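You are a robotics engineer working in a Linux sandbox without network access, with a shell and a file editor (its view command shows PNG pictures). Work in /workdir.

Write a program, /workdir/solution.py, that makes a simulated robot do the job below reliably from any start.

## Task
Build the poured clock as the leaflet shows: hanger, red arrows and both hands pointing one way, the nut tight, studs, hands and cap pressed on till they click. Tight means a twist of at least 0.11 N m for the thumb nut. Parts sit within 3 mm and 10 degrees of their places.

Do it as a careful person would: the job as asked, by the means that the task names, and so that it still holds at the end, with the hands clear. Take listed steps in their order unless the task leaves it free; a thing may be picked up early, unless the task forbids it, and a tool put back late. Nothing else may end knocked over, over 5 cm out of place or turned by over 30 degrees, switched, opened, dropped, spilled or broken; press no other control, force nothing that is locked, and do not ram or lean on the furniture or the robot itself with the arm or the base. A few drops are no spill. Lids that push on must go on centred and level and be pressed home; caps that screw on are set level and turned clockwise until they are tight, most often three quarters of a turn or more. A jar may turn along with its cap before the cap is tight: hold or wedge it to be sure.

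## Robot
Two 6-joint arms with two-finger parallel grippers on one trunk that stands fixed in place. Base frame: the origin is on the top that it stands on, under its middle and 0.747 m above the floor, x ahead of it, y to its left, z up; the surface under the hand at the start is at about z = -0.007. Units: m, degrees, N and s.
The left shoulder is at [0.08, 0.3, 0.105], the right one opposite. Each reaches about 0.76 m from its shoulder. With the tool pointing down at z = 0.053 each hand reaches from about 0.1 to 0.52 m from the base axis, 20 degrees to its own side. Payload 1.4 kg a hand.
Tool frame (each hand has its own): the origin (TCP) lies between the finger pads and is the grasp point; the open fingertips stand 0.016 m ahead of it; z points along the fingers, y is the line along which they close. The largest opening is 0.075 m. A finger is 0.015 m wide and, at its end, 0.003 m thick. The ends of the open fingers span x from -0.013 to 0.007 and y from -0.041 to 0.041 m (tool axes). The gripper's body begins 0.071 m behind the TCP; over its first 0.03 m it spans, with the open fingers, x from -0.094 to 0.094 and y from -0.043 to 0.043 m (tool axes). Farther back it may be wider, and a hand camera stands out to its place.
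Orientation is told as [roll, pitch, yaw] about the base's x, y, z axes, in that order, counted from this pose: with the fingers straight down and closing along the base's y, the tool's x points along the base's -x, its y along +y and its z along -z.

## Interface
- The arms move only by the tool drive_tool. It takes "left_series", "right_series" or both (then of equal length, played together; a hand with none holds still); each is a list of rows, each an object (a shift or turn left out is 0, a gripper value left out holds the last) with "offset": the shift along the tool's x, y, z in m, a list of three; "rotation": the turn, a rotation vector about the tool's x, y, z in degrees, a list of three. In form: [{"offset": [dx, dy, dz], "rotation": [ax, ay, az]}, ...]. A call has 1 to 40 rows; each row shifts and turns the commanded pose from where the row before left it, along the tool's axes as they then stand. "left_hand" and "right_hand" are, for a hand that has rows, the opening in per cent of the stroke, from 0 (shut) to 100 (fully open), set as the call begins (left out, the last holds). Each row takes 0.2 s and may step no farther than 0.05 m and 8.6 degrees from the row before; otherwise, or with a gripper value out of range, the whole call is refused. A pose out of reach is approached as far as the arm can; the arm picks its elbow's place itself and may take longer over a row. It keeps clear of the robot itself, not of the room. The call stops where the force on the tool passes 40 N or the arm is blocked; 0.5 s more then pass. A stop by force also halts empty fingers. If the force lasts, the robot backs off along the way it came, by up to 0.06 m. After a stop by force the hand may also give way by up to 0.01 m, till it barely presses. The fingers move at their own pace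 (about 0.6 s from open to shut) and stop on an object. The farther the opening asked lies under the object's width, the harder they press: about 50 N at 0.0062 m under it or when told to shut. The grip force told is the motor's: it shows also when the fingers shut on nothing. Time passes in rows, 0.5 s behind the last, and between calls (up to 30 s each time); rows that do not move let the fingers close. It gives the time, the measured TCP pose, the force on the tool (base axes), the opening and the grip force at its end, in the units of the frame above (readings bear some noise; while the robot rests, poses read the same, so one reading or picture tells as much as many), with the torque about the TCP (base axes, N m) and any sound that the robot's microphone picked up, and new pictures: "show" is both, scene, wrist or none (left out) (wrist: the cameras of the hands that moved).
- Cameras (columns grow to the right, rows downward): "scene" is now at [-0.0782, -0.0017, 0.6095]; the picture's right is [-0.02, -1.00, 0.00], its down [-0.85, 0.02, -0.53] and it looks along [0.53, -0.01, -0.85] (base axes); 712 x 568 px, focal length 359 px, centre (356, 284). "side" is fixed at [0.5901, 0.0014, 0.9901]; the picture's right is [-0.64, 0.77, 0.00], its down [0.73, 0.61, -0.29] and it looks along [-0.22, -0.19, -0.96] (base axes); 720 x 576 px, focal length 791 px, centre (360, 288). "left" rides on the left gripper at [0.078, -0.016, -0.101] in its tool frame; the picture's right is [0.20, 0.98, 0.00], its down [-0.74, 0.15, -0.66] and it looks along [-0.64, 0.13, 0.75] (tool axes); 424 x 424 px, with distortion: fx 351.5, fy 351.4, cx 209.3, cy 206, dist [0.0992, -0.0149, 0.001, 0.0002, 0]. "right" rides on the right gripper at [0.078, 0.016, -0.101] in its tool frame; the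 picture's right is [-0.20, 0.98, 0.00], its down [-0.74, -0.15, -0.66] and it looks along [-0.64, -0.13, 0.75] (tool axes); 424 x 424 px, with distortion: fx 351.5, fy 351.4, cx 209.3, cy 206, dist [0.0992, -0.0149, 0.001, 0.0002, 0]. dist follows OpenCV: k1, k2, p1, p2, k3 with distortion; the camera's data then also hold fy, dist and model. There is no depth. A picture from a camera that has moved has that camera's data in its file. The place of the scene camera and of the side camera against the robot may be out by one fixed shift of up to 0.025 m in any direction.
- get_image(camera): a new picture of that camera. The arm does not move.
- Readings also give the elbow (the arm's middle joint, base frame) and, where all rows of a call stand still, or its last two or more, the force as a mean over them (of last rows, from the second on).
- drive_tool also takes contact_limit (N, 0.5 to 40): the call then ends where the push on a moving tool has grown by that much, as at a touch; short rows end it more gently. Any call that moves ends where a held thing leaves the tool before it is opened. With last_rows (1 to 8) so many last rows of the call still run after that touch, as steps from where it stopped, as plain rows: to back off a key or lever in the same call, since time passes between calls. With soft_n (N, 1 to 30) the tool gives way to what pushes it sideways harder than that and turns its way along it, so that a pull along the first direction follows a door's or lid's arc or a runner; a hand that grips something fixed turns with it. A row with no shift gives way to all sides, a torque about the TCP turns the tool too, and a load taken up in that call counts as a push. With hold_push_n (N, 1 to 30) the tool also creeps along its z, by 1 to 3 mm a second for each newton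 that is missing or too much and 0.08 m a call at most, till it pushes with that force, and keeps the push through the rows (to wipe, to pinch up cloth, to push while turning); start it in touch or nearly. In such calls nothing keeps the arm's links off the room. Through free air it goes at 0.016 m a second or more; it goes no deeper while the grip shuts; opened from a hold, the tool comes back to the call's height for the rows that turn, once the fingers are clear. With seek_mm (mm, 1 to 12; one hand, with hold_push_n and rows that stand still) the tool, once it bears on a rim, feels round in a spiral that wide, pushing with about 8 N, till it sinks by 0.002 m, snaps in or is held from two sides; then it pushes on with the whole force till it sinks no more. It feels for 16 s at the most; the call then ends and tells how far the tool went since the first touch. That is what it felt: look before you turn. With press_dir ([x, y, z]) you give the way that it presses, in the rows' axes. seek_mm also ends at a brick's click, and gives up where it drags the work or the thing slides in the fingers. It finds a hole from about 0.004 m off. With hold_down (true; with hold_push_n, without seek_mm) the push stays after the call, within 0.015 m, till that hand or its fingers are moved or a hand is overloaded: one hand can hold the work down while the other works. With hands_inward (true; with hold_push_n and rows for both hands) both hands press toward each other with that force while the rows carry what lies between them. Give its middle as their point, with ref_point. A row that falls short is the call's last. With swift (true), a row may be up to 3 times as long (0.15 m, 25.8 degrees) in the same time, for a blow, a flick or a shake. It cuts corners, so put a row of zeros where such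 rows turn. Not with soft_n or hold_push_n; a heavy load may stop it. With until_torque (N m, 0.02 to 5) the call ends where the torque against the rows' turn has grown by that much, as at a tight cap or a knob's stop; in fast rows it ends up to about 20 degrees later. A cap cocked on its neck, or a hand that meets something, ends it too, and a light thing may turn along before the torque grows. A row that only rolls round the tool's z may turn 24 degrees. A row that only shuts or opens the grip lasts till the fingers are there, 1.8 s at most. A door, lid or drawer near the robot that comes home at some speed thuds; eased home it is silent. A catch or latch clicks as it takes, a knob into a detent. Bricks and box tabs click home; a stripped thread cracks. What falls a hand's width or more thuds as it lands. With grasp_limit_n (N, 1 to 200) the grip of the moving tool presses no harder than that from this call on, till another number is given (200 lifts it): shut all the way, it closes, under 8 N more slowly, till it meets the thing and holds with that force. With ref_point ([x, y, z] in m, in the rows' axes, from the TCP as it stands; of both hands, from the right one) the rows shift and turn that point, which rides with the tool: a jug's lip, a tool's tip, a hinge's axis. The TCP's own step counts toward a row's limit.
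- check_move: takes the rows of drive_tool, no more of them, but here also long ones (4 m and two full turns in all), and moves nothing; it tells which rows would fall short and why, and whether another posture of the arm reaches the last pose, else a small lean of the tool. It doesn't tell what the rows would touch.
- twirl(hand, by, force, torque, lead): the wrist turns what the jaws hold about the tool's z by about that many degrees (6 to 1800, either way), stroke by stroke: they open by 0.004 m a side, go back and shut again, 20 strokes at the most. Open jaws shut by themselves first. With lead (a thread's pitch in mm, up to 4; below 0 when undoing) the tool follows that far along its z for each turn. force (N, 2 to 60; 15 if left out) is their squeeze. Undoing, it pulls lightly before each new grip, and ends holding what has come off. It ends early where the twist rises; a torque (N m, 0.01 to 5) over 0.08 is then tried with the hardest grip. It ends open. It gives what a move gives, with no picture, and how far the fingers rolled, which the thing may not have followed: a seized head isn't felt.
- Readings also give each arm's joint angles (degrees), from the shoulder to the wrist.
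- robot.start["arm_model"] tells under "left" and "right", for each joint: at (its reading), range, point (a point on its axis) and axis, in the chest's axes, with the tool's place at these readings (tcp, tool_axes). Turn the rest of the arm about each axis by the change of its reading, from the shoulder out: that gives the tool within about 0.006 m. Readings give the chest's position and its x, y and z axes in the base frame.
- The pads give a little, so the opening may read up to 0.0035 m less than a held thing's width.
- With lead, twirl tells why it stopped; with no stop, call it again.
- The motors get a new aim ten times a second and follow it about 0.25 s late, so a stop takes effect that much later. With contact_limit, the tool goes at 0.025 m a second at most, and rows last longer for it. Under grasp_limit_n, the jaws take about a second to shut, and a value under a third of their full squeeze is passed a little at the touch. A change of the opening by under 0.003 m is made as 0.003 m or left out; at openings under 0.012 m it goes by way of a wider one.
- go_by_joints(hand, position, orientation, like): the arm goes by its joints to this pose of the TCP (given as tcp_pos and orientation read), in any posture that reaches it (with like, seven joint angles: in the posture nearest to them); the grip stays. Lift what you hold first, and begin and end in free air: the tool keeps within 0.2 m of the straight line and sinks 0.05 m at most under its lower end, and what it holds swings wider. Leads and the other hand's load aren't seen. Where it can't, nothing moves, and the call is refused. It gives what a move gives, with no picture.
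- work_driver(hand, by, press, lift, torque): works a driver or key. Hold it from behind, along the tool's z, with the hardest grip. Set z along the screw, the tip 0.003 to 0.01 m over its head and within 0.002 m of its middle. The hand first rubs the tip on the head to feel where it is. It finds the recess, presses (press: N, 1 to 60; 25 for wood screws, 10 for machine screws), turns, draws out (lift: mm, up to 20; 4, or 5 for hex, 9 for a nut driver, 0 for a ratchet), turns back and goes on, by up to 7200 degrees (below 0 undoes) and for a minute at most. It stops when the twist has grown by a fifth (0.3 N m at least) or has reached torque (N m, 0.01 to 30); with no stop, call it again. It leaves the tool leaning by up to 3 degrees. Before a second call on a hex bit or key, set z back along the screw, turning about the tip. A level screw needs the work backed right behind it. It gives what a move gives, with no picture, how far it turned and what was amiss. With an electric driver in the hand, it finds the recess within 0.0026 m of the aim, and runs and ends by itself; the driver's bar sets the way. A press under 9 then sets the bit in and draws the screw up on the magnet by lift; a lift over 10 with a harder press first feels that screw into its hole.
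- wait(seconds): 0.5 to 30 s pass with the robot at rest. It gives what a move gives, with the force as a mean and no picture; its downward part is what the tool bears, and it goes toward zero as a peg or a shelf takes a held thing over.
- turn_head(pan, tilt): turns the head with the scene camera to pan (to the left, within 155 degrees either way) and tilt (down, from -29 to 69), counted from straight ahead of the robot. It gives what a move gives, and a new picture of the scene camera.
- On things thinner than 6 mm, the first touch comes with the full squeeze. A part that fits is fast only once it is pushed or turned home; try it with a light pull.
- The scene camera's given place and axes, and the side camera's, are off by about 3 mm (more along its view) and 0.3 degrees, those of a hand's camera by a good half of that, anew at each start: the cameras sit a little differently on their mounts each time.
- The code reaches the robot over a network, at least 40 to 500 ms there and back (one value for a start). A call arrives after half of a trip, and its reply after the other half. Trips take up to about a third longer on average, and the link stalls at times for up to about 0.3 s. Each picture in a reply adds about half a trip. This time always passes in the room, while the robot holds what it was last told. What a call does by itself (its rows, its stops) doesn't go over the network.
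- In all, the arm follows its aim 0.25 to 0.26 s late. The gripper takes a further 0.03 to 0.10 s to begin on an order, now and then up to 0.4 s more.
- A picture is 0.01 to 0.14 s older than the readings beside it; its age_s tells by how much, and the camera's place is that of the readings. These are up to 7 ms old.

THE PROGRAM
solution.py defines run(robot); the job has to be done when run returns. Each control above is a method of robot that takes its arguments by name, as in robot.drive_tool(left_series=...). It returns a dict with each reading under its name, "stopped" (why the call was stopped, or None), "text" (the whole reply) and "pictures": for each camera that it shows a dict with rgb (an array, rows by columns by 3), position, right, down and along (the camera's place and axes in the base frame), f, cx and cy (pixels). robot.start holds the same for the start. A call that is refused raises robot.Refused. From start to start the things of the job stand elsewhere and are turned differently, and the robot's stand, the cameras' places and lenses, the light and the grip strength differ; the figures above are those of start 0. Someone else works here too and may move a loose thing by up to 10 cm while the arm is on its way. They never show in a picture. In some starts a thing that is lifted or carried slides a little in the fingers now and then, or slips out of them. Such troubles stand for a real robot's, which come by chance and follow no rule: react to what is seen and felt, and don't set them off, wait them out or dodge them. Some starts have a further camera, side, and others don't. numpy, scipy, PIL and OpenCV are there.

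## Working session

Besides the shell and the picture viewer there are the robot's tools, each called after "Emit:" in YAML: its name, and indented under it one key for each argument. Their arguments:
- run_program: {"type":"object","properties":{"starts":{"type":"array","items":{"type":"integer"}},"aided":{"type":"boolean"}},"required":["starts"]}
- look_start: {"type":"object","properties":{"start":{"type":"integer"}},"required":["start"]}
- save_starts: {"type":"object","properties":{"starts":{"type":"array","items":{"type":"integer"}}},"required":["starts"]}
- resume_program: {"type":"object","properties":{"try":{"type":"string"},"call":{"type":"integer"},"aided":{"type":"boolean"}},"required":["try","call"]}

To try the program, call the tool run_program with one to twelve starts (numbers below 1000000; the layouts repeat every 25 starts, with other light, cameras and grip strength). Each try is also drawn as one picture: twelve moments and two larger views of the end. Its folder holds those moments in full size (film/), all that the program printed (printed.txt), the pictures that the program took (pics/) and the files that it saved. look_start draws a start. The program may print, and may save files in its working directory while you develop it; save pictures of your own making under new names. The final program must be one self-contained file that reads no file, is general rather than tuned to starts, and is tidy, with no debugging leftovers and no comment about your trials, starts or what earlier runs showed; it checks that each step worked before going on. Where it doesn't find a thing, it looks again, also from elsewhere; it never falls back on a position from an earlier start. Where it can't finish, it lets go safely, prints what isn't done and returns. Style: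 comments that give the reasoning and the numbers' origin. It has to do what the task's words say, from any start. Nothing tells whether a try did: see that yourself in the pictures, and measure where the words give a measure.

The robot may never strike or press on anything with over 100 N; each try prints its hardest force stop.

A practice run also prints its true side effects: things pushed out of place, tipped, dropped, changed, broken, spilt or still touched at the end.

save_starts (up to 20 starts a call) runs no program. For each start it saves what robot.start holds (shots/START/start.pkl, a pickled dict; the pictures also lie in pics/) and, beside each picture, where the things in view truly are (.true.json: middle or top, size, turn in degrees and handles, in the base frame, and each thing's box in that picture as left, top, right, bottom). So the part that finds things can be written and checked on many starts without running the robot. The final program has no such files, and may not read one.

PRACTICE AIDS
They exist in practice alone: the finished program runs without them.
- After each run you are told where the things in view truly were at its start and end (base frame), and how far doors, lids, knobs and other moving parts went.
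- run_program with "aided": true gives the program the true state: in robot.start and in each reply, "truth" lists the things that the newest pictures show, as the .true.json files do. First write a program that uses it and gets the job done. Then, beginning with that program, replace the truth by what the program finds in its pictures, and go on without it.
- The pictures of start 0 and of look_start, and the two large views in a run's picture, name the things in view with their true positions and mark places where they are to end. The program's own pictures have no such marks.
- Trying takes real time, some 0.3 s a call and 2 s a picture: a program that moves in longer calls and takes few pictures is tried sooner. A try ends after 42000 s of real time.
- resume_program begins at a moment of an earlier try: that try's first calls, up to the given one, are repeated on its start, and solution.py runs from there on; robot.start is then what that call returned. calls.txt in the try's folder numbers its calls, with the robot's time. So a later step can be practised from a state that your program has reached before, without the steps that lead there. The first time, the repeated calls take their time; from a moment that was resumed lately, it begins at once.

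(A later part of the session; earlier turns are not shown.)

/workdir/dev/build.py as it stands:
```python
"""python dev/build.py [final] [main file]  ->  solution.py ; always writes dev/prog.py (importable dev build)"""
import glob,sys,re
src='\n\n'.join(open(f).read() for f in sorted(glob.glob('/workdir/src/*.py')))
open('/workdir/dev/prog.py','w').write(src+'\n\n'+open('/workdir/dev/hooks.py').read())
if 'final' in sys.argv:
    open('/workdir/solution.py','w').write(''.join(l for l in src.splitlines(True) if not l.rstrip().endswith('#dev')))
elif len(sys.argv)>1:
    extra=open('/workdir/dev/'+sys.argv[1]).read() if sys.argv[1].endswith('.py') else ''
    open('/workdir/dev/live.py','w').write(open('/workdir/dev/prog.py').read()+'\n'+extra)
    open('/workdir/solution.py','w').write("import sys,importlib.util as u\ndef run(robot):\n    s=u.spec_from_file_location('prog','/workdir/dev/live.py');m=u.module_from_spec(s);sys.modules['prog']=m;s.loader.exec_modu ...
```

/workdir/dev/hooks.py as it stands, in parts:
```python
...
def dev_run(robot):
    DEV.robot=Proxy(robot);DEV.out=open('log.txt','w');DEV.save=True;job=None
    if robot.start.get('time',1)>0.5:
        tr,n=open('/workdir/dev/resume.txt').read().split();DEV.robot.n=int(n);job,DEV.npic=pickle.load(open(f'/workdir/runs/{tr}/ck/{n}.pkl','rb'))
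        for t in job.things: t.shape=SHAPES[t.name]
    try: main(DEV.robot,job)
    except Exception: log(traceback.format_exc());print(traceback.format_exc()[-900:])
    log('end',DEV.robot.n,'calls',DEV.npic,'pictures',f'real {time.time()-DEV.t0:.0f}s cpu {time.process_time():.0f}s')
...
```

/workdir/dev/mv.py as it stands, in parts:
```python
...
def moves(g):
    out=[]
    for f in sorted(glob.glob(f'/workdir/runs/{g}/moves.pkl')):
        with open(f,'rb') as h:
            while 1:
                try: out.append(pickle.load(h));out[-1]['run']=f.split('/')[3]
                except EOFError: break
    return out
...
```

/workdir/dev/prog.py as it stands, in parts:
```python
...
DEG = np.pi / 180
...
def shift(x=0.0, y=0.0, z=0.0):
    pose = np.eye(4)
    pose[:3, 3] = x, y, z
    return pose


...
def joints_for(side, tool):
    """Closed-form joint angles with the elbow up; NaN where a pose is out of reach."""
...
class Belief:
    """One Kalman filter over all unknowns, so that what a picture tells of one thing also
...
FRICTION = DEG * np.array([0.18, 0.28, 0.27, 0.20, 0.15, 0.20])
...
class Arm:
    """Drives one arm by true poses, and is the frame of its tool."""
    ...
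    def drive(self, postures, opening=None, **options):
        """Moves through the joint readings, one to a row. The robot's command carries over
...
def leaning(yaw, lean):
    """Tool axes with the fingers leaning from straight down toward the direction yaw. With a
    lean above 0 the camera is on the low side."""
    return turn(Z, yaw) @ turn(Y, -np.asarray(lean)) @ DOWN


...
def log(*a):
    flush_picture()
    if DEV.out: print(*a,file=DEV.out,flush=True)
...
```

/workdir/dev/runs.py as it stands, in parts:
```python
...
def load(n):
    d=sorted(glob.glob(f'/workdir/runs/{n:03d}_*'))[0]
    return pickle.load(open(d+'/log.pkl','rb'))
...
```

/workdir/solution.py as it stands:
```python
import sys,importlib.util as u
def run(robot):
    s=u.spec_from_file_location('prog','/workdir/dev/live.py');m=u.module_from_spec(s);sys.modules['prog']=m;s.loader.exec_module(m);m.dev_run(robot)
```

Emit:
resume_program:
  try: "024_start7"
  call: 482
  aided: true

```text
start 7: the program ran to its end; ended at 984 s after 238 calls; force stops 0; side effects: clock minute is still touched; picture: runs/025_start7/film.png
truly, at the start (base frame, m): clock holder middle [0.336, 0.043, 0.012], turned 177.0 degrees; clock movement middle [0.144, 0.11, 0.024], turned -157.0 degrees; steel hanger middle [0.378, -0.145, 0.014], turned -87.0 degrees; rubber washer middle [0.24, -0.152, 0.015], turned -177.0 degrees; poured dial middle [0.278, 0.254, 0.033], turned -174.0 degrees; steel washer middle [0.242, -0.202, 0.015], turned -177.0 degrees; thumb nut middle [0.245, -0.252, 0.018], turned -177.0 degrees; hour stud middle [0.177, -0.104, 0.003], turned -33.0 degrees; hour stud middle [0.191, -0.219, 0.003], turned 3.0 degrees; hour stud middle [0.474, -0.099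, 0.003], turned -26.0 degrees; hour stud middle [0.248, -0.332, 0.003], turned -30.0 degrees; hour hand middle [0.399, -0.209, 0.017], turned 93.0 degrees; minute hand middle [0.388, -0.259, 0.017], turned 93.0 degrees; red cap middle [0.144, -0.146, 0.002], turned -157.0 degrees; parts board middle [0.328, -0.208, 0.008], turned -87.0 degrees; leaflet middle [0.612, 0.135, 0.128], turned -92.0 degrees
truly, at the end (base frame, m): clock holder middle [0.336, 0.043, 0.012], turned 177.0 degrees; clock movement middle [0.336, 0.055, 0.036], turned 177.0 degrees; poured dial middle [0.337, 0.056, 0.031], turned -171.0 degrees; thumb nut middle [0.336, 0.055, 0.039], turned 164.0 degrees; hour stud middle [0.278, 0.047, 0.036], turned -10.0 degrees; hour stud middle [0.328, 0.116, 0.036], turned 70.0 degrees; hour stud middle [0.396, 0.065, 0.036], turned -10.0 degrees; hour stud middle [0.346, -0.003, 0.036], turned 28.0 degrees; hour hand middle [0.336, 0.039, 0.05], turned 178.0 degrees; minute hand middle [0.335, 0.027, 0.067], turned 178.0 degrees; red cap middle [0.144, -0.146, 0.002], turned -157.0 degrees; wooden puck middle [0.278, 0.254, 0.013], turned 146.0 degrees; parts board middle [0.327, -0.208, 0.008], turned -87.0 degrees; leaflet middle [0.612, 0.135, 0.128], turned -92.0 degrees
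Traceback (most recent call last):
  File "/workdir/dev/live.py", line 1531, in dev_run
    try: main(DEV.robot,job)
         ~~~~^^^^^^^^^^^^^^^
  File "/workdir/dev/live.py", line 1568, in main
    j.close_in(a,lambda:goal(l+2),(.4,.4,1.2));rep();checkpoint(j,'hover '+p.name)
    ~~~~~~~~~~^^^^^^^^^^^^^^^^^^^^^^^^^^^^^^^^
  File "/workdir/dev/live.py", line 1434, in close_in
    raise Trouble(f"the {arm.name} hand came up against something")
prog.Trouble: the right hand came up against something
```

```bash
cd /workdir; dev/S 025 | grep 'off\|==\|heard\|plan\|in hand\|Trouble\|Error' | cut -c1-150
```

```text
plan stud 1 11 30 0.45553503331184475 [19 204] [19 17]
 in hand [-1.74 -1.14 -0.51 -0.09 0.51 0.21] stud [473 -99 27] z [20 34] yaw -26 tilt 1 
== held stud call 493 real 10s cpu 1s
 c502 r 2r lag [-2.3 4.5 9.1] F [3 3 -0] op 10.6 off [0.2 0.1 6.96] stud [396 65 43] z [36 50] yaw -8 
== hover stud call 504 real 26s cpu 3s
 c505 r 6r lag [-3.5 3.1 -1.1] F [2 1 4] op 10.6 off [0.31 0.93 4.22] stud [397 66 40] z [33 47] yaw -8 
 c515 r 2r lag [-1.2 4 4.4] F [-1 -2 -1] op 10.6 off [-0.09 0.22 5.81] stud [396 65 42] z [35 49] yaw -8 tilt 1 
== hover stud call 517 real 44s cpu 4s
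 c518 r 5r lag [-2.4 2.4 0.1] F [-0 0 2] op 10.6 off [-0.03 0.19 1.48] stud [396 66 37] z [30 44] yaw -8 tilt 1 
 c520 r 4r lag [-7.4 -7.7 -18.7] F [-3 -4 4] op 10.6 off [0 0.39 1.41] stud [397 66 37] z [30 44] yaw -9 tilt 1 
 c522 r 4r lag [-19.4 -23 -47.3] F [-0 0 14] op 10.6 {'heard': 'snap'}
 c525 r 6r lag [-3.4 3.5 3.8] F [-4 -4 -3] op 25.6 off [0.01 0.55 0.42] stud [396 66 36] z [29 43] yaw -9 
== put stud call 526 real 60s cpu 4s
plan stud 1 10 26 0.39512628523955784 [62 315] [19 17]
 in hand [-0.62 -0.03 -0.58 0.15 0.05 -0.13] stud [190 -219 31] z [24 38] yaw 3 
== held stud call 537 real 70s cpu 6s
 c544 r 2r lag [-2.9 2.7 5.5] F [1 1 -0] op 10.6 off [-0.19 0.11 6.42] stud [329 115 42] z [35 49] yaw 71 tilt 1 
== hover stud call 546 real 84s cpu 7s
 c547 r 6r lag [-3.2 2.7 2.9] F [1 2 3] op 10.6 off [0.54 0.5 3.99] stud [329 116 40] z [33 47] yaw 71 tilt 1 
 c563 r 2r lag [-2.1 0.9 4.2] F [1 1 1] op 10.6 off [1.13 -0.23 4.38] stud [330 115 41] z [34 48] yaw 71 tilt 2 
== hover stud call 565 real 111s cpu 9s
 c566 r 5r lag [-2.7 1.7 3.8] F [2 2 2] op 10.6 off [1.1 -0.29 4.4 ] stud [330 115 40] z [34 47] yaw 71 tilt 1 
 c578 r 2r lag [-2.5 1.8 6.1] F [4 6 2] op 10.6 off [-0.44 0.29 6.25] stud [327 115 42] z [35 49] yaw 72 tilt 2 
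== hover stud call 580 real 130s cpu 11s
 c581 r 6r lag [-1.9 2.5 5.8] F [1 2 2] op 10.6 off [-0.38 -0.01 1.21] stud [327 115 37] z [30 44] yaw 72 tilt 2 
 c583 r 4r lag [-3.5 -7 -17.5] F [1 3 6] op 10.6 off [-0.81 -0.27 0.77] stud [327 115 37] z [30 44] yaw 71 tilt 2 
 c585 r 4r lag [-7.9 -19.2 -43.4] F [-3 -3 12] op 10.6 {'heard': 'snap'}
 c588 r 6r lag [-3 3.5 4 ] F [-4 -6 -2] op 25.6 off [-0.93 -0.65 0.5 ] stud [327 115 36] z [29 43] yaw 71 
== put stud call 589 real 149s cpu 11s
plan stud 0 8 20 0.04506798331075 [252 369] [19 19]
 in hand [0.33 -0.6 0.16 0.28 0.1 0.04] stud [178 -105 31] z [24 38] yaw -34 tilt 2 
== held stud call 599 real 161s cpu 12s
 c606 l 2r lag [1.2 -1.2 0.3] F [-0 0 -0] op 10.4 off [0.15 0.27 6.37] stud [278 48 43] z [36 50] yaw -11 tilt 1 
== hover stud call 608 real 171s cpu 14s
 c609 l 6r lag [-0.1 -0.1 -6 ] F [2 -1 6] op 10.4 off [0.01 0.3 4.04] stud [277 48 40] z [33 47] yaw -11 tilt 1 
 c613 l 2r lag [0.6 -0.8 2.1] F [2 -2 0] op 10.4 off [0.47 -0.35 6.09] stud [278 47 42] z [35 49] yaw -11 tilt 1 
== hover stud call 615 real 182s cpu 15s
 c616 l 6r lag [-0.6 0.4 -3.8] F [1 -1 2] op 10.4 off [0.23 -0.88 0.87] stud [278 47 37] z [30 44] yaw -11 tilt 1 
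 c618 l 4r lag [-1.6 2.5 -9.5] F [-1 2 5] op 10.4 off [0.29 -1.01 0.46] stud [278 47 37] z [30 44] yaw -10 tilt 1 
 c621 l 4r lag [-8.4 11.7 -34.6] F [-0 -1 20] op 10.4 {'heard': 'snap'}
 c624 l 6r lag [0.3 -0.8 2.9] F [-0 0 -2] op 26.4 off [0.11 -0.65 0.05] stud [277 47 36] z [29 43] yaw -10 
== put stud call 625 real 201s cpu 16s
plan hour hand 1 9 5 0.26871986129573305 [1 62] [92 54]
 in hand [-0.29 0.07 -0.41 -0.1 0.14 -1.16] hour hand [399 -209 44] z [41 47] yaw 92 
== held hour hand call 637 real 213s cpu 17s
 c642 r 2r lag [-1.9 2.9 9.3] F [1 0 -0] op 13 off [-0.02 -0.46 19.82] hour hand [335 39 69] z [66 73] yaw 179 tilt 1 
 c653 r 2r lag [0.2 2.8 9.9] F [0 -2 -0] op 13 off [-0.85 -0.07 15.48] hour hand [335 40 65] z [61 68] yaw 179 tilt 1 
 c662 r 2r lag [-0.4 1.4 2.4] F [-0 -1 -0] op 12.8 off [-0.02 0.26 8.94] hour hand [336 40 58] z [55 62] yaw 179 tilt 1 
== hover hour hand call 664 real 247s cpu 21s
 c665 r 7r lag [-0.1 1.4 -0.4] F [0 1 5] op 12.8 off [0.39 0.68 6.93] hour hand [336 40 56] z [52 60] yaw 179 tilt 1 
 c671 r 2r lag [-0.6 2.3 8.6] F [-0 -0 0] op 12.8 off [0.4 -0.19 7.15] hour hand [336 40 56] z [53 60] yaw 179 tilt 1 
== hover hour hand call 673 real 263s cpu 23s
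 c674 r 6r lag [-0.8 3 3.7] F [-2 -1 1] op 12.8 off [-0.23 -0.63 2.68] hour hand [336 39 52] z [48 55] yaw 179 tilt 1 
 c676 r 4r lag [-3 -3.5 -14.1] F [1 1 8] op 12.8 off [0.21 -0.24 1.36] hour hand [336 39 50] z [47 54] yaw 178 tilt 1 
 c678 r 4r lag [-7.7 -11.9 -36.1] F [1 3 15] op 12.8 {'heard': 'snap'}
 c681 r 6r lag [-1.9 2.9 4.5] F [-2 -2 -0] op 25.8 off [-0.15 -0.19 0.5 ] hour hand [336 39 50] z [47 53] yaw 178 
== put hour hand call 682 real 283s cpu 24s
plan minute hand 1 9 7 0.32326004263344504 [0 63] [92 54]
 in hand [-0.16 -0.09 0.83 -0.06 -0.28 0.36] minute hand [387 -259 43] z [40 46] yaw 94 
== held minute hand call 693 real 293s cpu 25s
 c702 r 2r lag [-0.5 3 4.5] F [-1 -2 -1] op 13.8 off [-0.78 0.98 14.2 ] minute hand [334 27 69] z [66 73] yaw 178 tilt 1 
 raise Trouble(f"the {arm.name} hand came up against something")
prog.Trouble: the right hand came up against something
```

```bash
cd /workdir/dev; export OMP_NUM_THREADS=1; cat > mv2.py <<'E'
import sys,glob,pickle,numpy as np
from prog import *
d=sorted(glob.glob(f'/workdir/runs/{sys.argv[1]}*'))[-1];M=[]
with open(d+'/moves.pkl','rb') as f:
    while 1:
        try: M.append(pickle.load(f))
        except EOFError: break
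f=lambda v:' '.join(f'{x:5.2f}' for x in np.clip(v/DEG,-9.9,9.9))
for a,b in zip(M,M[1:]):
    if b['n'] in eval(sys.argv[2]): print(b['n'],b['rows'],'dcmd',f((b['cmd']-a['cmd'])[:4]),'| dq',f((b['q']-a['q'])[:4]),'| lag',f(b['cmd']-b['q']))
E
python mv2.py 025 "[*range(547,566),*range(640,672),*range(700,722)]"
```

```text
547 6 dcmd -0.18 -0.55  2.08 -1.75 | dq -0.11 -0.05  0.56 -0.61 | lag  0.52 -0.20 -0.25  0.11  0.11 -0.12
549 2 dcmd -0.04  0.85 -2.04  1.74 | dq -0.01  0.41 -0.83  0.83 | lag  0.49  0.24 -1.46  1.02  0.02 -0.29
551 2 dcmd -0.12  0.03 -0.37  0.36 | dq -0.06  0.09 -0.62  0.53 | lag  0.43  0.18 -1.20  0.85  0.15 -0.19
553 2 dcmd -0.15  0.05 -0.09  0.08 | dq -0.06  0.22 -0.49  0.27 | lag  0.34  0.02 -0.81  0.66  0.16 -0.25
555 2 dcmd -0.21 -0.68  0.83 -0.56 | dq -0.08 -0.05  0.03 -0.08 | lag  0.21 -0.61 -0.01  0.18 -0.04 -0.41
557 2 dcmd -0.15 -0.03  0.11 -0.02 | dq -0.16 -0.15  1.01 -0.57 | lag  0.23 -0.49 -0.91  0.73  0.10 -0.31
559 2 dcmd -0.06  0.43 -1.13  0.74 | dq  0.01 -0.03 -0.07  0.09 | lag  0.16 -0.03 -1.97  1.37  0.04 -0.29
561 2 dcmd -0.08  0.29 -0.47  0.17 | dq -0.11  0.08 -0.95  0.58 | lag  0.19  0.18 -1.48  0.96  0.15 -0.58
563 2 dcmd  0.23  0.08  0.86 -0.53 | dq -0.02  0.18  0.49 -0.57 | lag  0.44  0.09 -1.11  1.00  0.42 -0.49
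640 2 dcmd  0.37 -1.35  4.68 -4.14 | dq  0.43 -0.17  3.57 -3.41 | lag  0.58 -0.51 -0.90  0.63  0.34 -0.80
642 2 dcmd  0.12 -0.22 -0.78  0.56 | dq  0.18 -0.23 -0.44  0.37 | lag  0.53 -0.50 -1.23  0.82  0.21 -0.51
645 2 dcmd -0.03 -0.28  2.10 -1.82 | dq  0.02 -0.18  1.45 -1.51 | lag  0.48 -0.60 -0.58  0.52  0.25 -0.20
647 2 dcmd -0.12 -0.10  0.12  0.07 | dq -0.03 -0.48  0.95 -0.48 | lag  0.39 -0.23 -1.41  1.07  0.48 -0.42
649 2 dcmd -0.15  0.77 -1.03  0.66 | dq -0.11  0.39 -1.21  0.84 | lag  0.35  0.15 -1.24  0.89  0.36 -0.57
651 2 dcmd -0.08 -0.19  0.93 -0.73 | dq -0.02 -0.06  1.16 -0.96 | lag  0.28  0.02 -1.47  1.12  0.15 -0.32
653 2 dcmd -0.12 -0.35 -0.92  0.55 | dq -0.10 -0.13 -0.52  0.56 | lag  0.27 -0.19 -1.87  1.11  0.16 -0.32
656 2 dcmd -0.14 -0.33  2.52 -2.25 | dq -0.02 -0.33  1.85 -1.84 | lag  0.15 -0.19 -1.20  0.70  0.05 -0.52
658 2 dcmd -0.08  0.69  0.01  0.02 | dq -0.10 -0.03  0.67 -0.63 | lag  0.17  0.53 -1.86  1.36  0.01 -0.72
660 2 dcmd  0.08  0.20 -1.01  0.84 | dq  0.11  0.11 -0.81  0.79 | lag  0.13  0.62 -2.06  1.41 -0.13 -0.86
662 2 dcmd  0.05  0.12  0.55 -0.26 | dq -0.09  0.10  0.11 -0.10 | lag  0.27  0.64 -1.62  1.25  0.24 -0.52
665 7 dcmd  0.07 -0.68  2.29 -2.26 | dq  0.01 -0.29  0.96 -1.03 | lag  0.33  0.24 -0.30  0.02  0.51 -0.30
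667 2 dcmd  0.05  0.89 -1.90  1.76 | dq -0.01  0.58 -0.59  0.73 | lag  0.38  0.54 -1.61  1.05  0.58 -0.62
669 2 dcmd  0.06 -0.70 -0.28  0.21 | dq  0.01 -0.13 -0.13  0.09 | lag  0.43 -0.02 -1.76  1.16  0.47 -0.46
671 2 dcmd  0.04 -0.09 -0.17  0.15 | dq  0.09  0.10 -0.37  0.19 | lag  0.37 -0.21 -1.56  1.11  0.32 -0.26
700 2 dcmd  0.15  0.22 -0.62  0.23 | dq  0.38  0.07 -0.81  0.10 | lag  0.51  0.48 -1.74  1.07  0.16 -0.35
702 2 dcmd -0.26  0.23 -0.19  0.26 | dq -0.08  0.26 -0.14  0.28 | lag  0.32  0.45 -1.78  1.05  0.03 -0.56
705 2 dcmd -0.23 -0.26  1.81 -1.46 | dq -0.22 -0.68  1.63 -1.51 | lag  0.32  0.88 -1.59  1.10  0.06 -0.77
707 2 dcmd -0.24  0.68 -0.76  0.66 | dq -0.06  0.03  0.00  0.01 | lag  0.14  1.53 -2.36  1.75  0.06 -0.93
709 2 dcmd -0.12  0.44 -0.18  0.24 | dq -0.06  0.45 -0.75  0.66 | lag  0.08  1.52 -1.79  1.33  0.24 -0.58
711 2 dcmd -0.09  0.16  0.84 -0.59 | dq -0.02  0.06 -0.07  0.03 | lag  0.01  1.62 -0.88  0.71  0.48 -0.45
713 2 dcmd -0.06  0.12  0.39 -0.24 | dq -0.08 -0.25  0.48 -0.38 | lag  0.03  1.99 -0.98  0.85  0.86 -0.60
715 2 dcmd -0.03  0.31  0.01  0.30 | dq  0.01  0.08 -0.12  0.12 | lag -0.02  2.22 -0.85  1.04  0.99 -0.64
717 2 dcmd -0.07  0.18 -0.78  0.57 | dq -0.01  0.13 -0.22  0.17 | lag -0.08  2.27 -1.41  1.44  1.10 -0.79
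719 2 dcmd -0.12 -0.68  0.80 -0.11 | dq -0.08  0.11 -0.27  0.22 | lag -0.11  1.48 -0.34  1.11  1.23 -0.74
```

```bash
cd /workdir/dev; export OMP_NUM_THREADS=1; cat > m7.py <<'E'
def main(robot,j):
    b=Belief();a=Arm(robot,b,'right');T=shift(336,55,230)@leaning(52*DEG,12*DEG);rng=np.random.default_rng(0);F0=FRICTION.copy()
    a.drive(np.linspace(a.aim,joints_for(-1,shift(z=100)@a.pose),5));a.drive(np.linspace(a.aim,joints_for(-1,T),16));T=shift(z=-110)@T;a.drive(np.linspace(a.aim,joints_for(-1,T),5))
    def alt(A,n,hold=1): return np.repeat([A*(1-k/n)*(-1)**k for k in range(n+1)],hold)
    P=DEG*np.array([.5,.5,-.7,.6,.5,.5])
    for name,lead,amps in(('lead',1,[0,0]),('none',0,[0,0]),('half',.5,[0,0]),('d1x8',0,alt(1,8)),('d2x8',0,alt(2,8)),('d3x14',0,alt(3,14)),('d1x5h2',0,alt(1.2,5,2)),('long',1,[0]*8)):
        FRICTION[:]=F0*lead;E=[];Q=[];rng=np.random.default_rng(0)
        for k in range(24):
            d=rng.normal(0,1,3)*[1,1,2.5];q=joints_for(-1,shift(*d)@T)
            r=a.drive([q+P*x for x in amps]);time.sleep(.5);E.append((a.reading-shift(*d)@T)[:3,3]);Q.append((a.joints-q)/DEG)
        log('S',name,np.mean(E,0),np.std(E,0),np.mean(Q,0),np.std(Q,0))
E
python build.py m7.py
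```

```text
(no output)
```

Emit:
run_program:
  starts: [7,32,57]
  aided: true

```text
start 7: the program ran to its end; ended at 2 s after 1 calls; force stops 0; side effects: none; picture: runs/026_start7/film.png
truly, at the start (base frame, m): clock holder middle [0.336, 0.043, 0.012], turned 177.0 degrees; clock movement middle [0.144, 0.11, 0.024], turned -157.0 degrees; steel hanger middle [0.378, -0.145, 0.014], turned -87.0 degrees; rubber washer middle [0.24, -0.152, 0.015], turned -177.0 degrees; poured dial middle [0.278, 0.254, 0.033], turned -174.0 degrees; steel washer middle [0.242, -0.202, 0.015], turned -177.0 degrees; thumb nut middle [0.245, -0.252, 0.018], turned -177.0 degrees; hour stud middle [0.177, -0.104, 0.003], turned -33.0 degrees; hour stud middle [0.191, -0.219, 0.003], turned 3.0 degrees; hour stud middle [0.474, -0.099, 0.003], turned -26.0 degrees; hour stud middle [0.248, -0.332, 0.003], turned -30.0 degrees; hour hand middle [0.399, -0.209, 0.017], turned 93.0 degrees; minute hand middle [0.388, -0.259, 0.017], turned 93.0 degrees; red cap middle [0.144, -0.146, 0.002], turned -157.0 degrees; parts board middle [0.328, -0.208, 0.008], turned -87.0 degrees; leaflet middle [0.612, 0.135, 0.128], turned -92.0 degrees
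truly, at the end (base frame, m): clock holder middle [0.336, 0.043, 0.012], turned 177.0 degrees; clock movement middle [0.144, 0.11, 0.024], turned -157.0 degrees; steel hanger middle [0.378, -0.145, 0.014], turned -87.0 degrees; rubber washer middle [0.24, -0.152, 0.015], turned -177.0 degrees; poured dial middle [0.278, 0.254, 0.033], turned -174.0 degrees; steel washer middle [0.242, -0.202, 0.015], turned -177.0 degrees; thumb nut middle [0.245, -0.252, 0.018], turned -177.0 degrees; hour stud middle [0.177, -0.104, 0.003], turned -33.0 degrees; hour stud middle [0.191, -0.219, 0.003], turned 3.0 degrees; hour stud middle [0.474, -0.099, 0.003], turned -26.0 degrees; hour stud middle [0.248, -0.332, 0.003], turned -30.0 degrees; hour hand middle [0.399, -0.209, 0.017], turned 93.0 degrees; minute hand middle [0.388, -0.259, 0.017], turned 93.0 degrees; red cap middle [0.144, -0.146, 0.002], turned -157.0 degrees; leaflet middle [0.612, 0.135, 0.128], turned -92.0 degrees; parts board middle [0.328, -0.208, 0.008], turned -87.0 degrees
Traceback (most recent call last):
  File "/workdir/dev/live.py", line 1531, in dev_run
    try: main(DEV.robot,job)
         ~~~~^^^^^^^^^^^^^^^
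  File "/workdir/dev/live.py", line 1539, in main
    a.drive(np.linspace(a.aim,joints_for(-1,shift(z=100)@a.pose),5));a.drive(np.linspace(a.aim,joints_for(-1,T),16));T=shift(z=-110)@T;a.drive(np.linspace(a.aim,joints_for(-1,T),5))
                                                                     ~~~~~~~^^^^^^^^^^^^^^^^^^^^^^^^^^^^^^^^^^^^^^^^
  File "/workdir/dev/live.py", line 858, in drive
    raise Trouble(f"a pose is out of the {self.name} arm's reach")
prog.Trouble: a pose is out of the right arm's reach

start 32: the program ran to its end; ended at 2 s after 1 calls; force stops 0; side effects: none; picture: runs/026_start32/film.png
truly, at the start (base frame, m): clock holder middle [0.385, 0.093, 0.009], turned 177.0 degrees; clock movement middle [0.193, 0.161, 0.021], turned -157.0 degrees; steel hanger middle [0.428, -0.094, 0.011], turned -87.0 degrees; rubber washer middle [0.289, -0.101, 0.012], turned -177.0 degrees; poured dial middle [0.327, 0.305, 0.03], turned -174.0 degrees; steel washer middle [0.291, -0.151, 0.011], turned -177.0 degrees; thumb nut middle [0.294, -0.201, 0.014], turned -177.0 degrees; hour stud middle [0.226, -0.054, -0.001], turned -33.0 degrees; hour stud middle [0.24, -0.168, -0.001], turned 3.0 degrees; hour stud middle [0.523, -0.048, -0.001], turned -26.0 degrees; hour stud middle [0.297, -0.282, -0.001], turned -30.0 degrees; hour hand middle [0.449, -0.158, 0.013], turned 93.0 degrees; minute hand middle [0.437, -0.209, 0.013], turned 93.0 degrees; red cap middle [0.193, -0.095, -0.002], turned -157.0 degrees; wooden puck middle [0.327, 0.305, 0.01], turned 146.0 degrees; parts board middle [0.377, -0.157, 0.005], turned -87.0 degrees
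truly, at the end (base frame, m): clock holder middle [0.385, 0.093, 0.009], turned 177.0 degrees; clock movement middle [0.193, 0.161, 0.021], turned -157.0 degrees; steel hanger middle [0.428, -0.094, 0.011], turned -87.0 degrees; rubber washer middle [0.289, -0.101, 0.012], turned -177.0 degrees; poured dial middle [0.327, 0.305, 0.03], turned -174.0 degrees; steel washer middle [0.291, -0.151, 0.011], turned -177.0 degrees; thumb nut middle [0.294, -0.201, 0.014], turned -177.0 degrees; hour stud middle [0.226, -0.054, -0.001], turned -33.0 degrees; hour stud middle [0.24, -0.168, -0.001], turned 3.0 degrees; hour stud middle [0.523, -0.048, -0.001], turned -26.0 degrees; hour stud middle [0.297, -0.282, -0.001], turned -30.0 degrees; hour hand middle [0.449, -0.158, 0.013], turned 93.0 degrees; minute hand middle [0.437, -0.209, 0.013], turned 93.0 degrees; red cap middle [0.193, -0.095, -0.002], turned -157.0 degrees; wooden puck middle [0.327, 0.305, 0.01], turned 146.0 degrees; leaflet middle [0.661, 0.186, 0.125], turned -92.0 degrees
Traceback (most recent call last):
  File "/workdir/dev/live.py", line 1531, in dev_run
    try: main(DEV.robot,job)
         ~~~~^^^^^^^^^^^^^^^
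  File "/workdir/dev/live.py", line 1539, in main
    a.drive(np.linspace(a.aim,joints_for(-1,shift(z=100)@a.pose),5));a.drive(np.linspace(a.aim,joints_for(-1,T),16));T=shift(z=-110)@T;a.drive(np.linspace(a.aim,joints_for(-1,T),5))
                                                                     ~~~~~~~^^^^^^^^^^^^^^^^^^^^^^^^^^^^^^^^^^^^^^^^
  File "/workdir/dev/live.py", line 858, in drive
    raise Trouble(f"a pose is out of the {self.name} arm's reach")
prog.Trouble: a pose is out of the right arm's reach

start 57: the program ran to its end; ended at 2 s after 1 calls; force stops 0; side effects: none; picture: runs/026_start57/film.png
truly, at the start (base frame, m): clock holder middle [0.385, 0.093, 0.008], turned 177.0 degrees; clock movement middle [0.193, 0.161, 0.02], turned -157.0 degrees; steel hanger middle [0.428, -0.094, 0.01], turned -87.0 degrees; rubber washer middle [0.289, -0.101, 0.011], turned -177.0 degrees; poured dial middle [0.327, 0.305, 0.029], turned -174.0 degrees; steel washer middle [0.291, -0.151, 0.01], turned -177.0 degrees; thumb nut middle [0.294, -0.201, 0.014], turned -177.0 degrees; hour stud middle [0.226, -0.054, -0.002], turned -33.0 degrees; hour stud middle [0.24, -0.168, -0.002], turned 3.0 degrees; hour stud middle [0.523, -0.048, -0.002], turned -26.0 degrees; hour stud middle [0.297, -0.282, -0.002], turned -30.0 degrees; hour hand middle [0.449, -0.158, 0.013], turned 93.0 degrees; minute hand middle [0.437, -0.209, 0.013], turned 93.0 degrees; red cap middle [0.193, -0.095, -0.002], turned -157.0 degrees; wooden puck middle [0.327, 0.305, 0.009], turned 146.0 degrees; parts board middle [0.377, -0.157, 0.004], turned -87.0 degrees
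truly, at the end (base frame, m): clock holder middle [0.385, 0.093, 0.008], turned 177.0 degrees; clock movement middle [0.193, 0.161, 0.02], turned -157.0 degrees; steel hanger middle [0.428, -0.094, 0.01], turned -87.0 degrees; rubber washer middle [0.289, -0.101, 0.011], turned -177.0 degrees; poured dial middle [0.327, 0.305, 0.029], turned -174.0 degrees; steel washer middle [0.291, -0.151, 0.01], turned -177.0 degrees; thumb nut middle [0.294, -0.201, 0.014], turned -177.0 degrees; hour stud middle [0.226, -0.054, -0.002], turned -33.0 degrees; hour stud middle [0.24, -0.168, -0.002], turned 3.0 degrees; hour stud middle [0.523, -0.048, -0.002], turned -26.0 degrees; hour stud middle [0.297, -0.282, -0.002], turned -30.0 degrees; hour hand middle [0.449, -0.158, 0.013], turned 93.0 degrees; minute hand middle [0.437, -0.209, 0.013], turned 93.0 degrees; red cap middle [0.193, -0.095, -0.002], turned -157.0 degrees; wooden puck middle [0.327, 0.305, 0.009], turned 146.0 degrees; leaflet middle [0.661, 0.186, 0.124], turned -92.0 degrees
Traceback (most recent call last):
  File "/workdir/dev/live.py", line 1531, in dev_run
    try: main(DEV.robot,job)
         ~~~~^^^^^^^^^^^^^^^
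  File "/workdir/dev/live.py", line 1539, in main
    a.drive(np.linspace(a.aim,joints_for(-1,shift(z=100)@a.pose),5));a.drive(np.linspace(a.aim,joints_for(-1,T),16));T=shift(z=-110)@T;a.drive(np.linspace(a.aim,joints_for(-1,T),5))
                                                                     ~~~~~~~^^^^^^^^^^^^^^^^^^^^^^^^^^^^^^^^^^^^^^^^
  File "/workdir/dev/live.py", line 858, in drive
    raise Trouble(f"a pose is out of the {self.name} arm's reach")
prog.Trouble: a pose is out of the right arm's reach
```

```bash
cd /workdir; grep -h '^S\|^end\|Error\|Refus' runs/02[678]*/log.txt; ls -l --time-style=full-iso runs/02[678]*/log.txt | awk '{print $7,$9}'; cd dev; python mv2.py 026 "range(28,52)"
```

```text
end 1 calls 0 pictures real 1s cpu 1s
end 1 calls 0 pictures real 1s cpu 1s
end 1 calls 0 pictures real 1s cpu 1s
23:36:21.121764756 runs/026_start32/log.txt
23:36:21.012799118 runs/026_start57/log.txt
23:36:20.970684501 runs/026_start7/log.txt
```

```bash
cd /workdir/dev; export OMP_NUM_THREADS=1; sed -i 's/;print(traceback.format_exc()\[-900:\])/;print("CRASH",traceback.format_exc()[-100:])/' hooks.py; sed -i 's/shift(336,55,230)@leaning(52\*DEG,12\*DEG)/shift(336,55,95)@leaning(52*DEG,12*DEG)/; s/^    a.drive(np.linspace(a.aim,joints_for(-1,shift(z=100).*/    q=joints_for(-1,T);up=q-DEG*np.array([0,20,0,0,0,0]);a.drive(np.linspace(a.aim,PARKED,14));a.drive(np.linspace(a.aim,up,20));a.drive(np.linspace(a.aim,q,8))/' m7.py; python build.py m7.py
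```

```text
(no output)
```

Emit:
run_program:
  starts: [7,32]
  aided: true

```text
start 7: the program ran to its end; ended at 538 s after 195 calls; force stops 0; side effects: none; picture: runs/027_start7/film.png
truly, at the start (base frame, m): clock holder middle [0.336, 0.043, 0.012], turned 177.0 degrees; clock movement middle [0.144, 0.11, 0.024], turned -157.0 degrees; steel hanger middle [0.378, -0.145, 0.014], turned -87.0 degrees; rubber washer middle [0.24, -0.152, 0.015], turned -177.0 degrees; poured dial middle [0.278, 0.254, 0.033], turned -174.0 degrees; steel washer middle [0.242, -0.202, 0.015], turned -177.0 degrees; thumb nut middle [0.245, -0.252, 0.018], turned -177.0 degrees; hour stud middle [0.177, -0.104, 0.003], turned -33.0 degrees; hour stud middle [0.191, -0.219, 0.003], turned 3.0 degrees; hour stud middle [0.474, -0.099, 0.003], turned -26.0 degrees; hour stud middle [0.248, -0.332, 0.003], turned -30.0 degrees; hour hand middle [0.399, -0.209, 0.017], turned 93.0 degrees; minute hand middle [0.388, -0.259, 0.017], turned 93.0 degrees; red cap middle [0.144, -0.146, 0.002], turned -157.0 degrees; parts board middle [0.328, -0.208, 0.008], turned -87.0 degrees; leaflet middle [0.612, 0.135, 0.128], turned -92.0 degrees
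truly, at the end (base frame, m): clock holder middle [0.336, 0.043, 0.012], turned 177.0 degrees; clock movement middle [0.144, 0.11, 0.024], turned -157.0 degrees; steel hanger middle [0.378, -0.145, 0.014], turned -87.0 degrees; rubber washer middle [0.24, -0.152, 0.015], turned -177.0 degrees; poured dial middle [0.278, 0.254, 0.033], turned -174.0 degrees; steel washer middle [0.242, -0.202, 0.015], turned -177.0 degrees; thumb nut middle [0.245, -0.252, 0.018], turned -177.0 degrees; hour stud middle [0.177, -0.104, 0.003], turned -33.0 degrees; hour stud middle [0.191, -0.219, 0.003], turned 3.0 degrees; hour stud middle [0.474, -0.099, 0.003], turned -26.0 degrees; hour stud middle [0.248, -0.332, 0.003], turned -30.0 degrees; hour hand middle [0.399, -0.209, 0.017], turned 93.0 degrees; minute hand middle [0.388, -0.259, 0.017], turned 93.0 degrees; red cap middle [0.144, -0.146, 0.002], turned -157.0 degrees; wooden puck middle [0.278, 0.254, 0.013], turned 146.0 degrees; leaflet middle [0.612, 0.135, 0.128], turned -92.0 degrees

start 32: the program ran to its end; ended at 549 s after 195 calls; force stops 0; side effects: none; picture: runs/027_start32/film.png
truly, at the start (base frame, m): clock holder middle [0.385, 0.093, 0.009], turned 177.0 degrees; clock movement middle [0.193, 0.161, 0.021], turned -157.0 degrees; steel hanger middle [0.428, -0.094, 0.011], turned -87.0 degrees; rubber washer middle [0.289, -0.101, 0.012], turned -177.0 degrees; poured dial middle [0.327, 0.305, 0.03], turned -174.0 degrees; steel washer middle [0.291, -0.151, 0.011], turned -177.0 degrees; thumb nut middle [0.294, -0.201, 0.014], turned -177.0 degrees; hour stud middle [0.226, -0.054, -0.001], turned -33.0 degrees; hour stud middle [0.24, -0.168, -0.001],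 turned 3.0 degrees; hour stud middle [0.523, -0.048, -0.001], turned -26.0 degrees; hour stud middle [0.297, -0.282, -0.001], turned -30.0 degrees; hour hand middle [0.449, -0.158, 0.013], turned 93.0 degrees; minute hand middle [0.437, -0.209, 0.013], turned 93.0 degrees; red cap middle [0.193, -0.095, -0.002], turned -157.0 degrees; wooden puck middle [0.327, 0.305, 0.01], turned 146.0 degrees; parts board middle [0.377, -0.157, 0.005], turned -87.0 degrees
truly, at the end (base frame, m): clock holder middle [0.385, 0.093, 0.009], turned 177.0 degrees; clock movement middle [0.193, 0.161, 0.021], turned -157.0 degrees; steel hanger middle [0.428, -0.094, 0.011], turned -87.0 degrees; rubber washer middle [0.289, -0.101, 0.012], turned -177.0 degrees; poured dial middle [0.327, 0.305, 0.03], turned -174.0 degrees; steel washer middle [0.291, -0.151, 0.011], turned -177.0 degrees; thumb nut middle [0.294, -0.201, 0.014], turned -177.0 degrees; hour stud middle [0.226, -0.054, -0.001], turned -33.0 degrees; hour stud middle [0.24, -0.168, -0.001], turned 3.0 degrees; hour stud middle [0.523, -0.048, -0.001], turned -26.0 degrees; hour stud middle [0.297, -0.282, -0.001], turned -30.0 degrees; hour hand middle [0.449, -0.158, 0.013], turned 93.0 degrees; minute hand middle [0.437, -0.209, 0.013], turned 93.0 degrees; red cap middle [0.193, -0.095, -0.002], turned -157.0 degrees; wooden puck middle [0.327, 0.305, 0.01], turned 146.0 degrees; parts board middle [0.377, -0.157, 0.005], turned -87.0 degrees
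```

```bash
cd /workdir; grep -h '^S\|^end\|Error\|Refus' runs/027*/log.txt; cd dev; python mv2.py 027 "range(29,45)"; ls ../shots | tr '\n' ' '
```

```text
S lead [ 0.04  0.22 -0.88] [0.59 0.66 1.83] [ 0.06  0.14 -0.04 -0.02  0.15  0.04] [0.06 0.38 0.52 0.34 0.05 0.09]
S none [-0.14 -0.   -0.51] [0.73 0.68 2.08] [ 0.05 -0.15  0.37 -0.29  0.12  0.05] [0.07 0.33 0.37 0.24 0.04 0.12]
S half [ 0.13 -0.05 -0.17] [0.63 0.52 1.53] [ 0.04 -0.02  0.07 -0.07  0.14 -0.01] [0.05 0.36 0.43 0.28 0.05 0.08]
S d1x8 [ 0.04  0.   -0.38] [0.42 0.32 1.38] [ 0.    0.05 -0.   -0.01  0.04  0.06] [0.05 0.22 0.36 0.25 0.1  0.06]
S d2x8 [-0.41 -0.06  0.71] [0.52 0.51 1.19] [ 0.05 -0.19  0.16 -0.06  0.08  0.14] [0.07 0.15 0.29 0.2  0.07 0.12]
S d3x14 [-0.95  0.18  1.01] [0.51 0.45 0.92] [ 0.06 -0.25  0.19 -0.05 -0.16 -0.11] [0.06 0.2  0.33 0.25 0.13 0.09]
S d1x5h2 [-2.27  0.24  2.08] [0.43 0.41 1.32] [ 0.13 -0.58  0.51 -0.13 -0.35 -0.12] [0.06 0.18 0.27 0.18 0.12 0.13]
S long [-2.22  0.42  2.74] [0.64 0.6  1.82] [ 0.09 -0.61  0.42 -0.1  -0.43  0.05] [0.05 0.22 0.45 0.29 0.05 0.09]
end 195 calls 0 pictures real 344s cpu 2s
S lead [ 0.26  0.5  -0.61] [0.45 0.95 1.19] [ 0.08  0.22 -0.23  0.06  0.19  0.02] [0.07 0.29 0.49 0.32 0.04 0.1 ]
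S none [ 0.22  0.11 -0.31] [0.46 0.4  1.83] [ 0.06  0.14 -0.17  0.09  0.2  -0.02] [0.05 0.33 0.31 0.25 0.02 0.08]
S half [ 0.14  0.05 -0.8 ] [0.59 0.49 1.55] [ 0.06  0.14 -0.06  0.01  0.19 -0.02] [0.05 0.31 0.4  0.29 0.02 0.09]
S d1x8 [ 0.13  0.18 -0.01] [0.4  0.53 1.27] [ 0.04  0.11 -0.18  0.1   0.13  0.07] [0.06 0.22 0.45 0.3  0.09 0.1 ]
S d2x8 [-0.31  0.28  0.36] [0.54 0.47 1.14] [ 0.07 -0.06  0.02 -0.02  0.09  0.16] [0.09 0.18 0.35 0.24 0.11 0.08]
S d3x14 [-1.1   0.71  1.23] [0.61 0.54 1.  ] [ 0.11 -0.22  0.1  -0.05 -0.18 -0.11] [0.07 0.18 0.37 0.24 0.13 0.1 ]
S d1x5h2 [-2.19  0.55  1.9 ] [0.43 0.48 1.29] [ 0.16 -0.5   0.41 -0.12 -0.32 -0.1 ] [0.05 0.18 0.33 0.24 0.14 0.11]
S long [-2.29  0.43  2.97] [0.7  0.45 1.39] [ 0.1  -0.7   0.52 -0.17 -0.44  0.02] [0.06 0.27 0.41 0.31 0.05 0.12]
end 195 calls 0 pictures real 338s cpu 2s
29 2 dcmd -0.03 -0.14  0.40 -0.26 | dq  0.00  0.00  0.00  0.00 | lag -0.06 -0.58  0.60 -0.52 -0.21 -0.06
30 2 dcmd -0.00  0.50 -0.24 -0.26 | dq  0.04 -0.03  0.18 -0.44 | lag -0.11 -0.04  0.19 -0.34 -0.22 -0.11
31 2 dcmd  0.13 -0.83  0.99 -0.15 | dq  0.04 -0.22  0.71 -0.19 | lag -0.01 -0.66  0.46 -0.30 -0.20 -0.01
32 2 dcmd  0.14 -0.23  1.13 -0.90 | dq  0.10 -0.49  1.09 -0.90 | lag  0.02 -0.40  0.50 -0.30 -0.17  0.12
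33 2 dcmd -0.18  0.32 -1.07  0.75 | dq -0.13  0.12 -0.23  0.21 | lag -0.02 -0.20 -0.34  0.24 -0.20 -0.02
34 2 dcmd  0.01  0.66 -1.22  0.56 | dq  0.01  0.02 -1.24  0.61 | lag -0.03  0.43 -0.32  0.19 -0.21 -0.03
35 2 dcmd -0.23 -0.19  0.05  0.14 | dq -0.15 -0.08  0.18 -0.10 | lag -0.11  0.32 -0.45  0.43 -0.22 -0.10
36 2 dcmd  0.10 -0.02  0.66 -0.64 | dq  0.09  0.05  0.20 -0.24 | lag -0.10  0.25  0.01  0.04 -0.20  0.00
37 2 dcmd  0.14 -0.40  0.12  0.28 | dq  0.08 -0.03  0.01  0.23 | lag -0.04 -0.11  0.13  0.08 -0.19  0.06
38 2 dcmd  0.03  0.00  0.21 -0.21 | dq  0.01  0.10  0.20 -0.09 | lag -0.02 -0.20  0.14 -0.04 -0.18  0.07
39 2 dcmd -0.12  0.48 -1.10  0.63 | dq -0.06  0.09 -0.83  0.44 | lag -0.08  0.18 -0.13  0.15 -0.20  0.02
40 2 dcmd  0.09 -0.28  0.23  0.05 | dq  0.08  0.01 -0.04  0.03 | lag -0.07 -0.11  0.13  0.17 -0.19  0.03
41 2 dcmd -0.30  0.23 -0.81  0.58 | dq -0.21 -0.01 -0.70  0.71 | lag -0.16  0.14  0.02  0.04 -0.21 -0.06
42 2 dcmd  0.17  0.35  0.13 -0.48 | dq  0.07  0.53 -0.39 -0.04 | lag -0.06 -0.04  0.54 -0.40 -0.19  0.04
43 2 dcmd  0.22  0.06 -1.08  1.02 | dq  0.13 -0.10 -0.45  0.45 | lag  0.03  0.11 -0.09  0.17 -0.15  0.22
44 2 dcmd -0.22  0.19  0.61 -0.79 | dq -0.07  0.09  0.08 -0.37 | lag -0.13  0.21  0.44 -0.25 -0.21 -0.03
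0 1 10 11 12 13 14 15 16 17 18 19 2 20 21 22 23 24 25 26 27 28 29 3 30 31 32 33 34 35 36 37 38 39 4 5 6 7 8 9 
```

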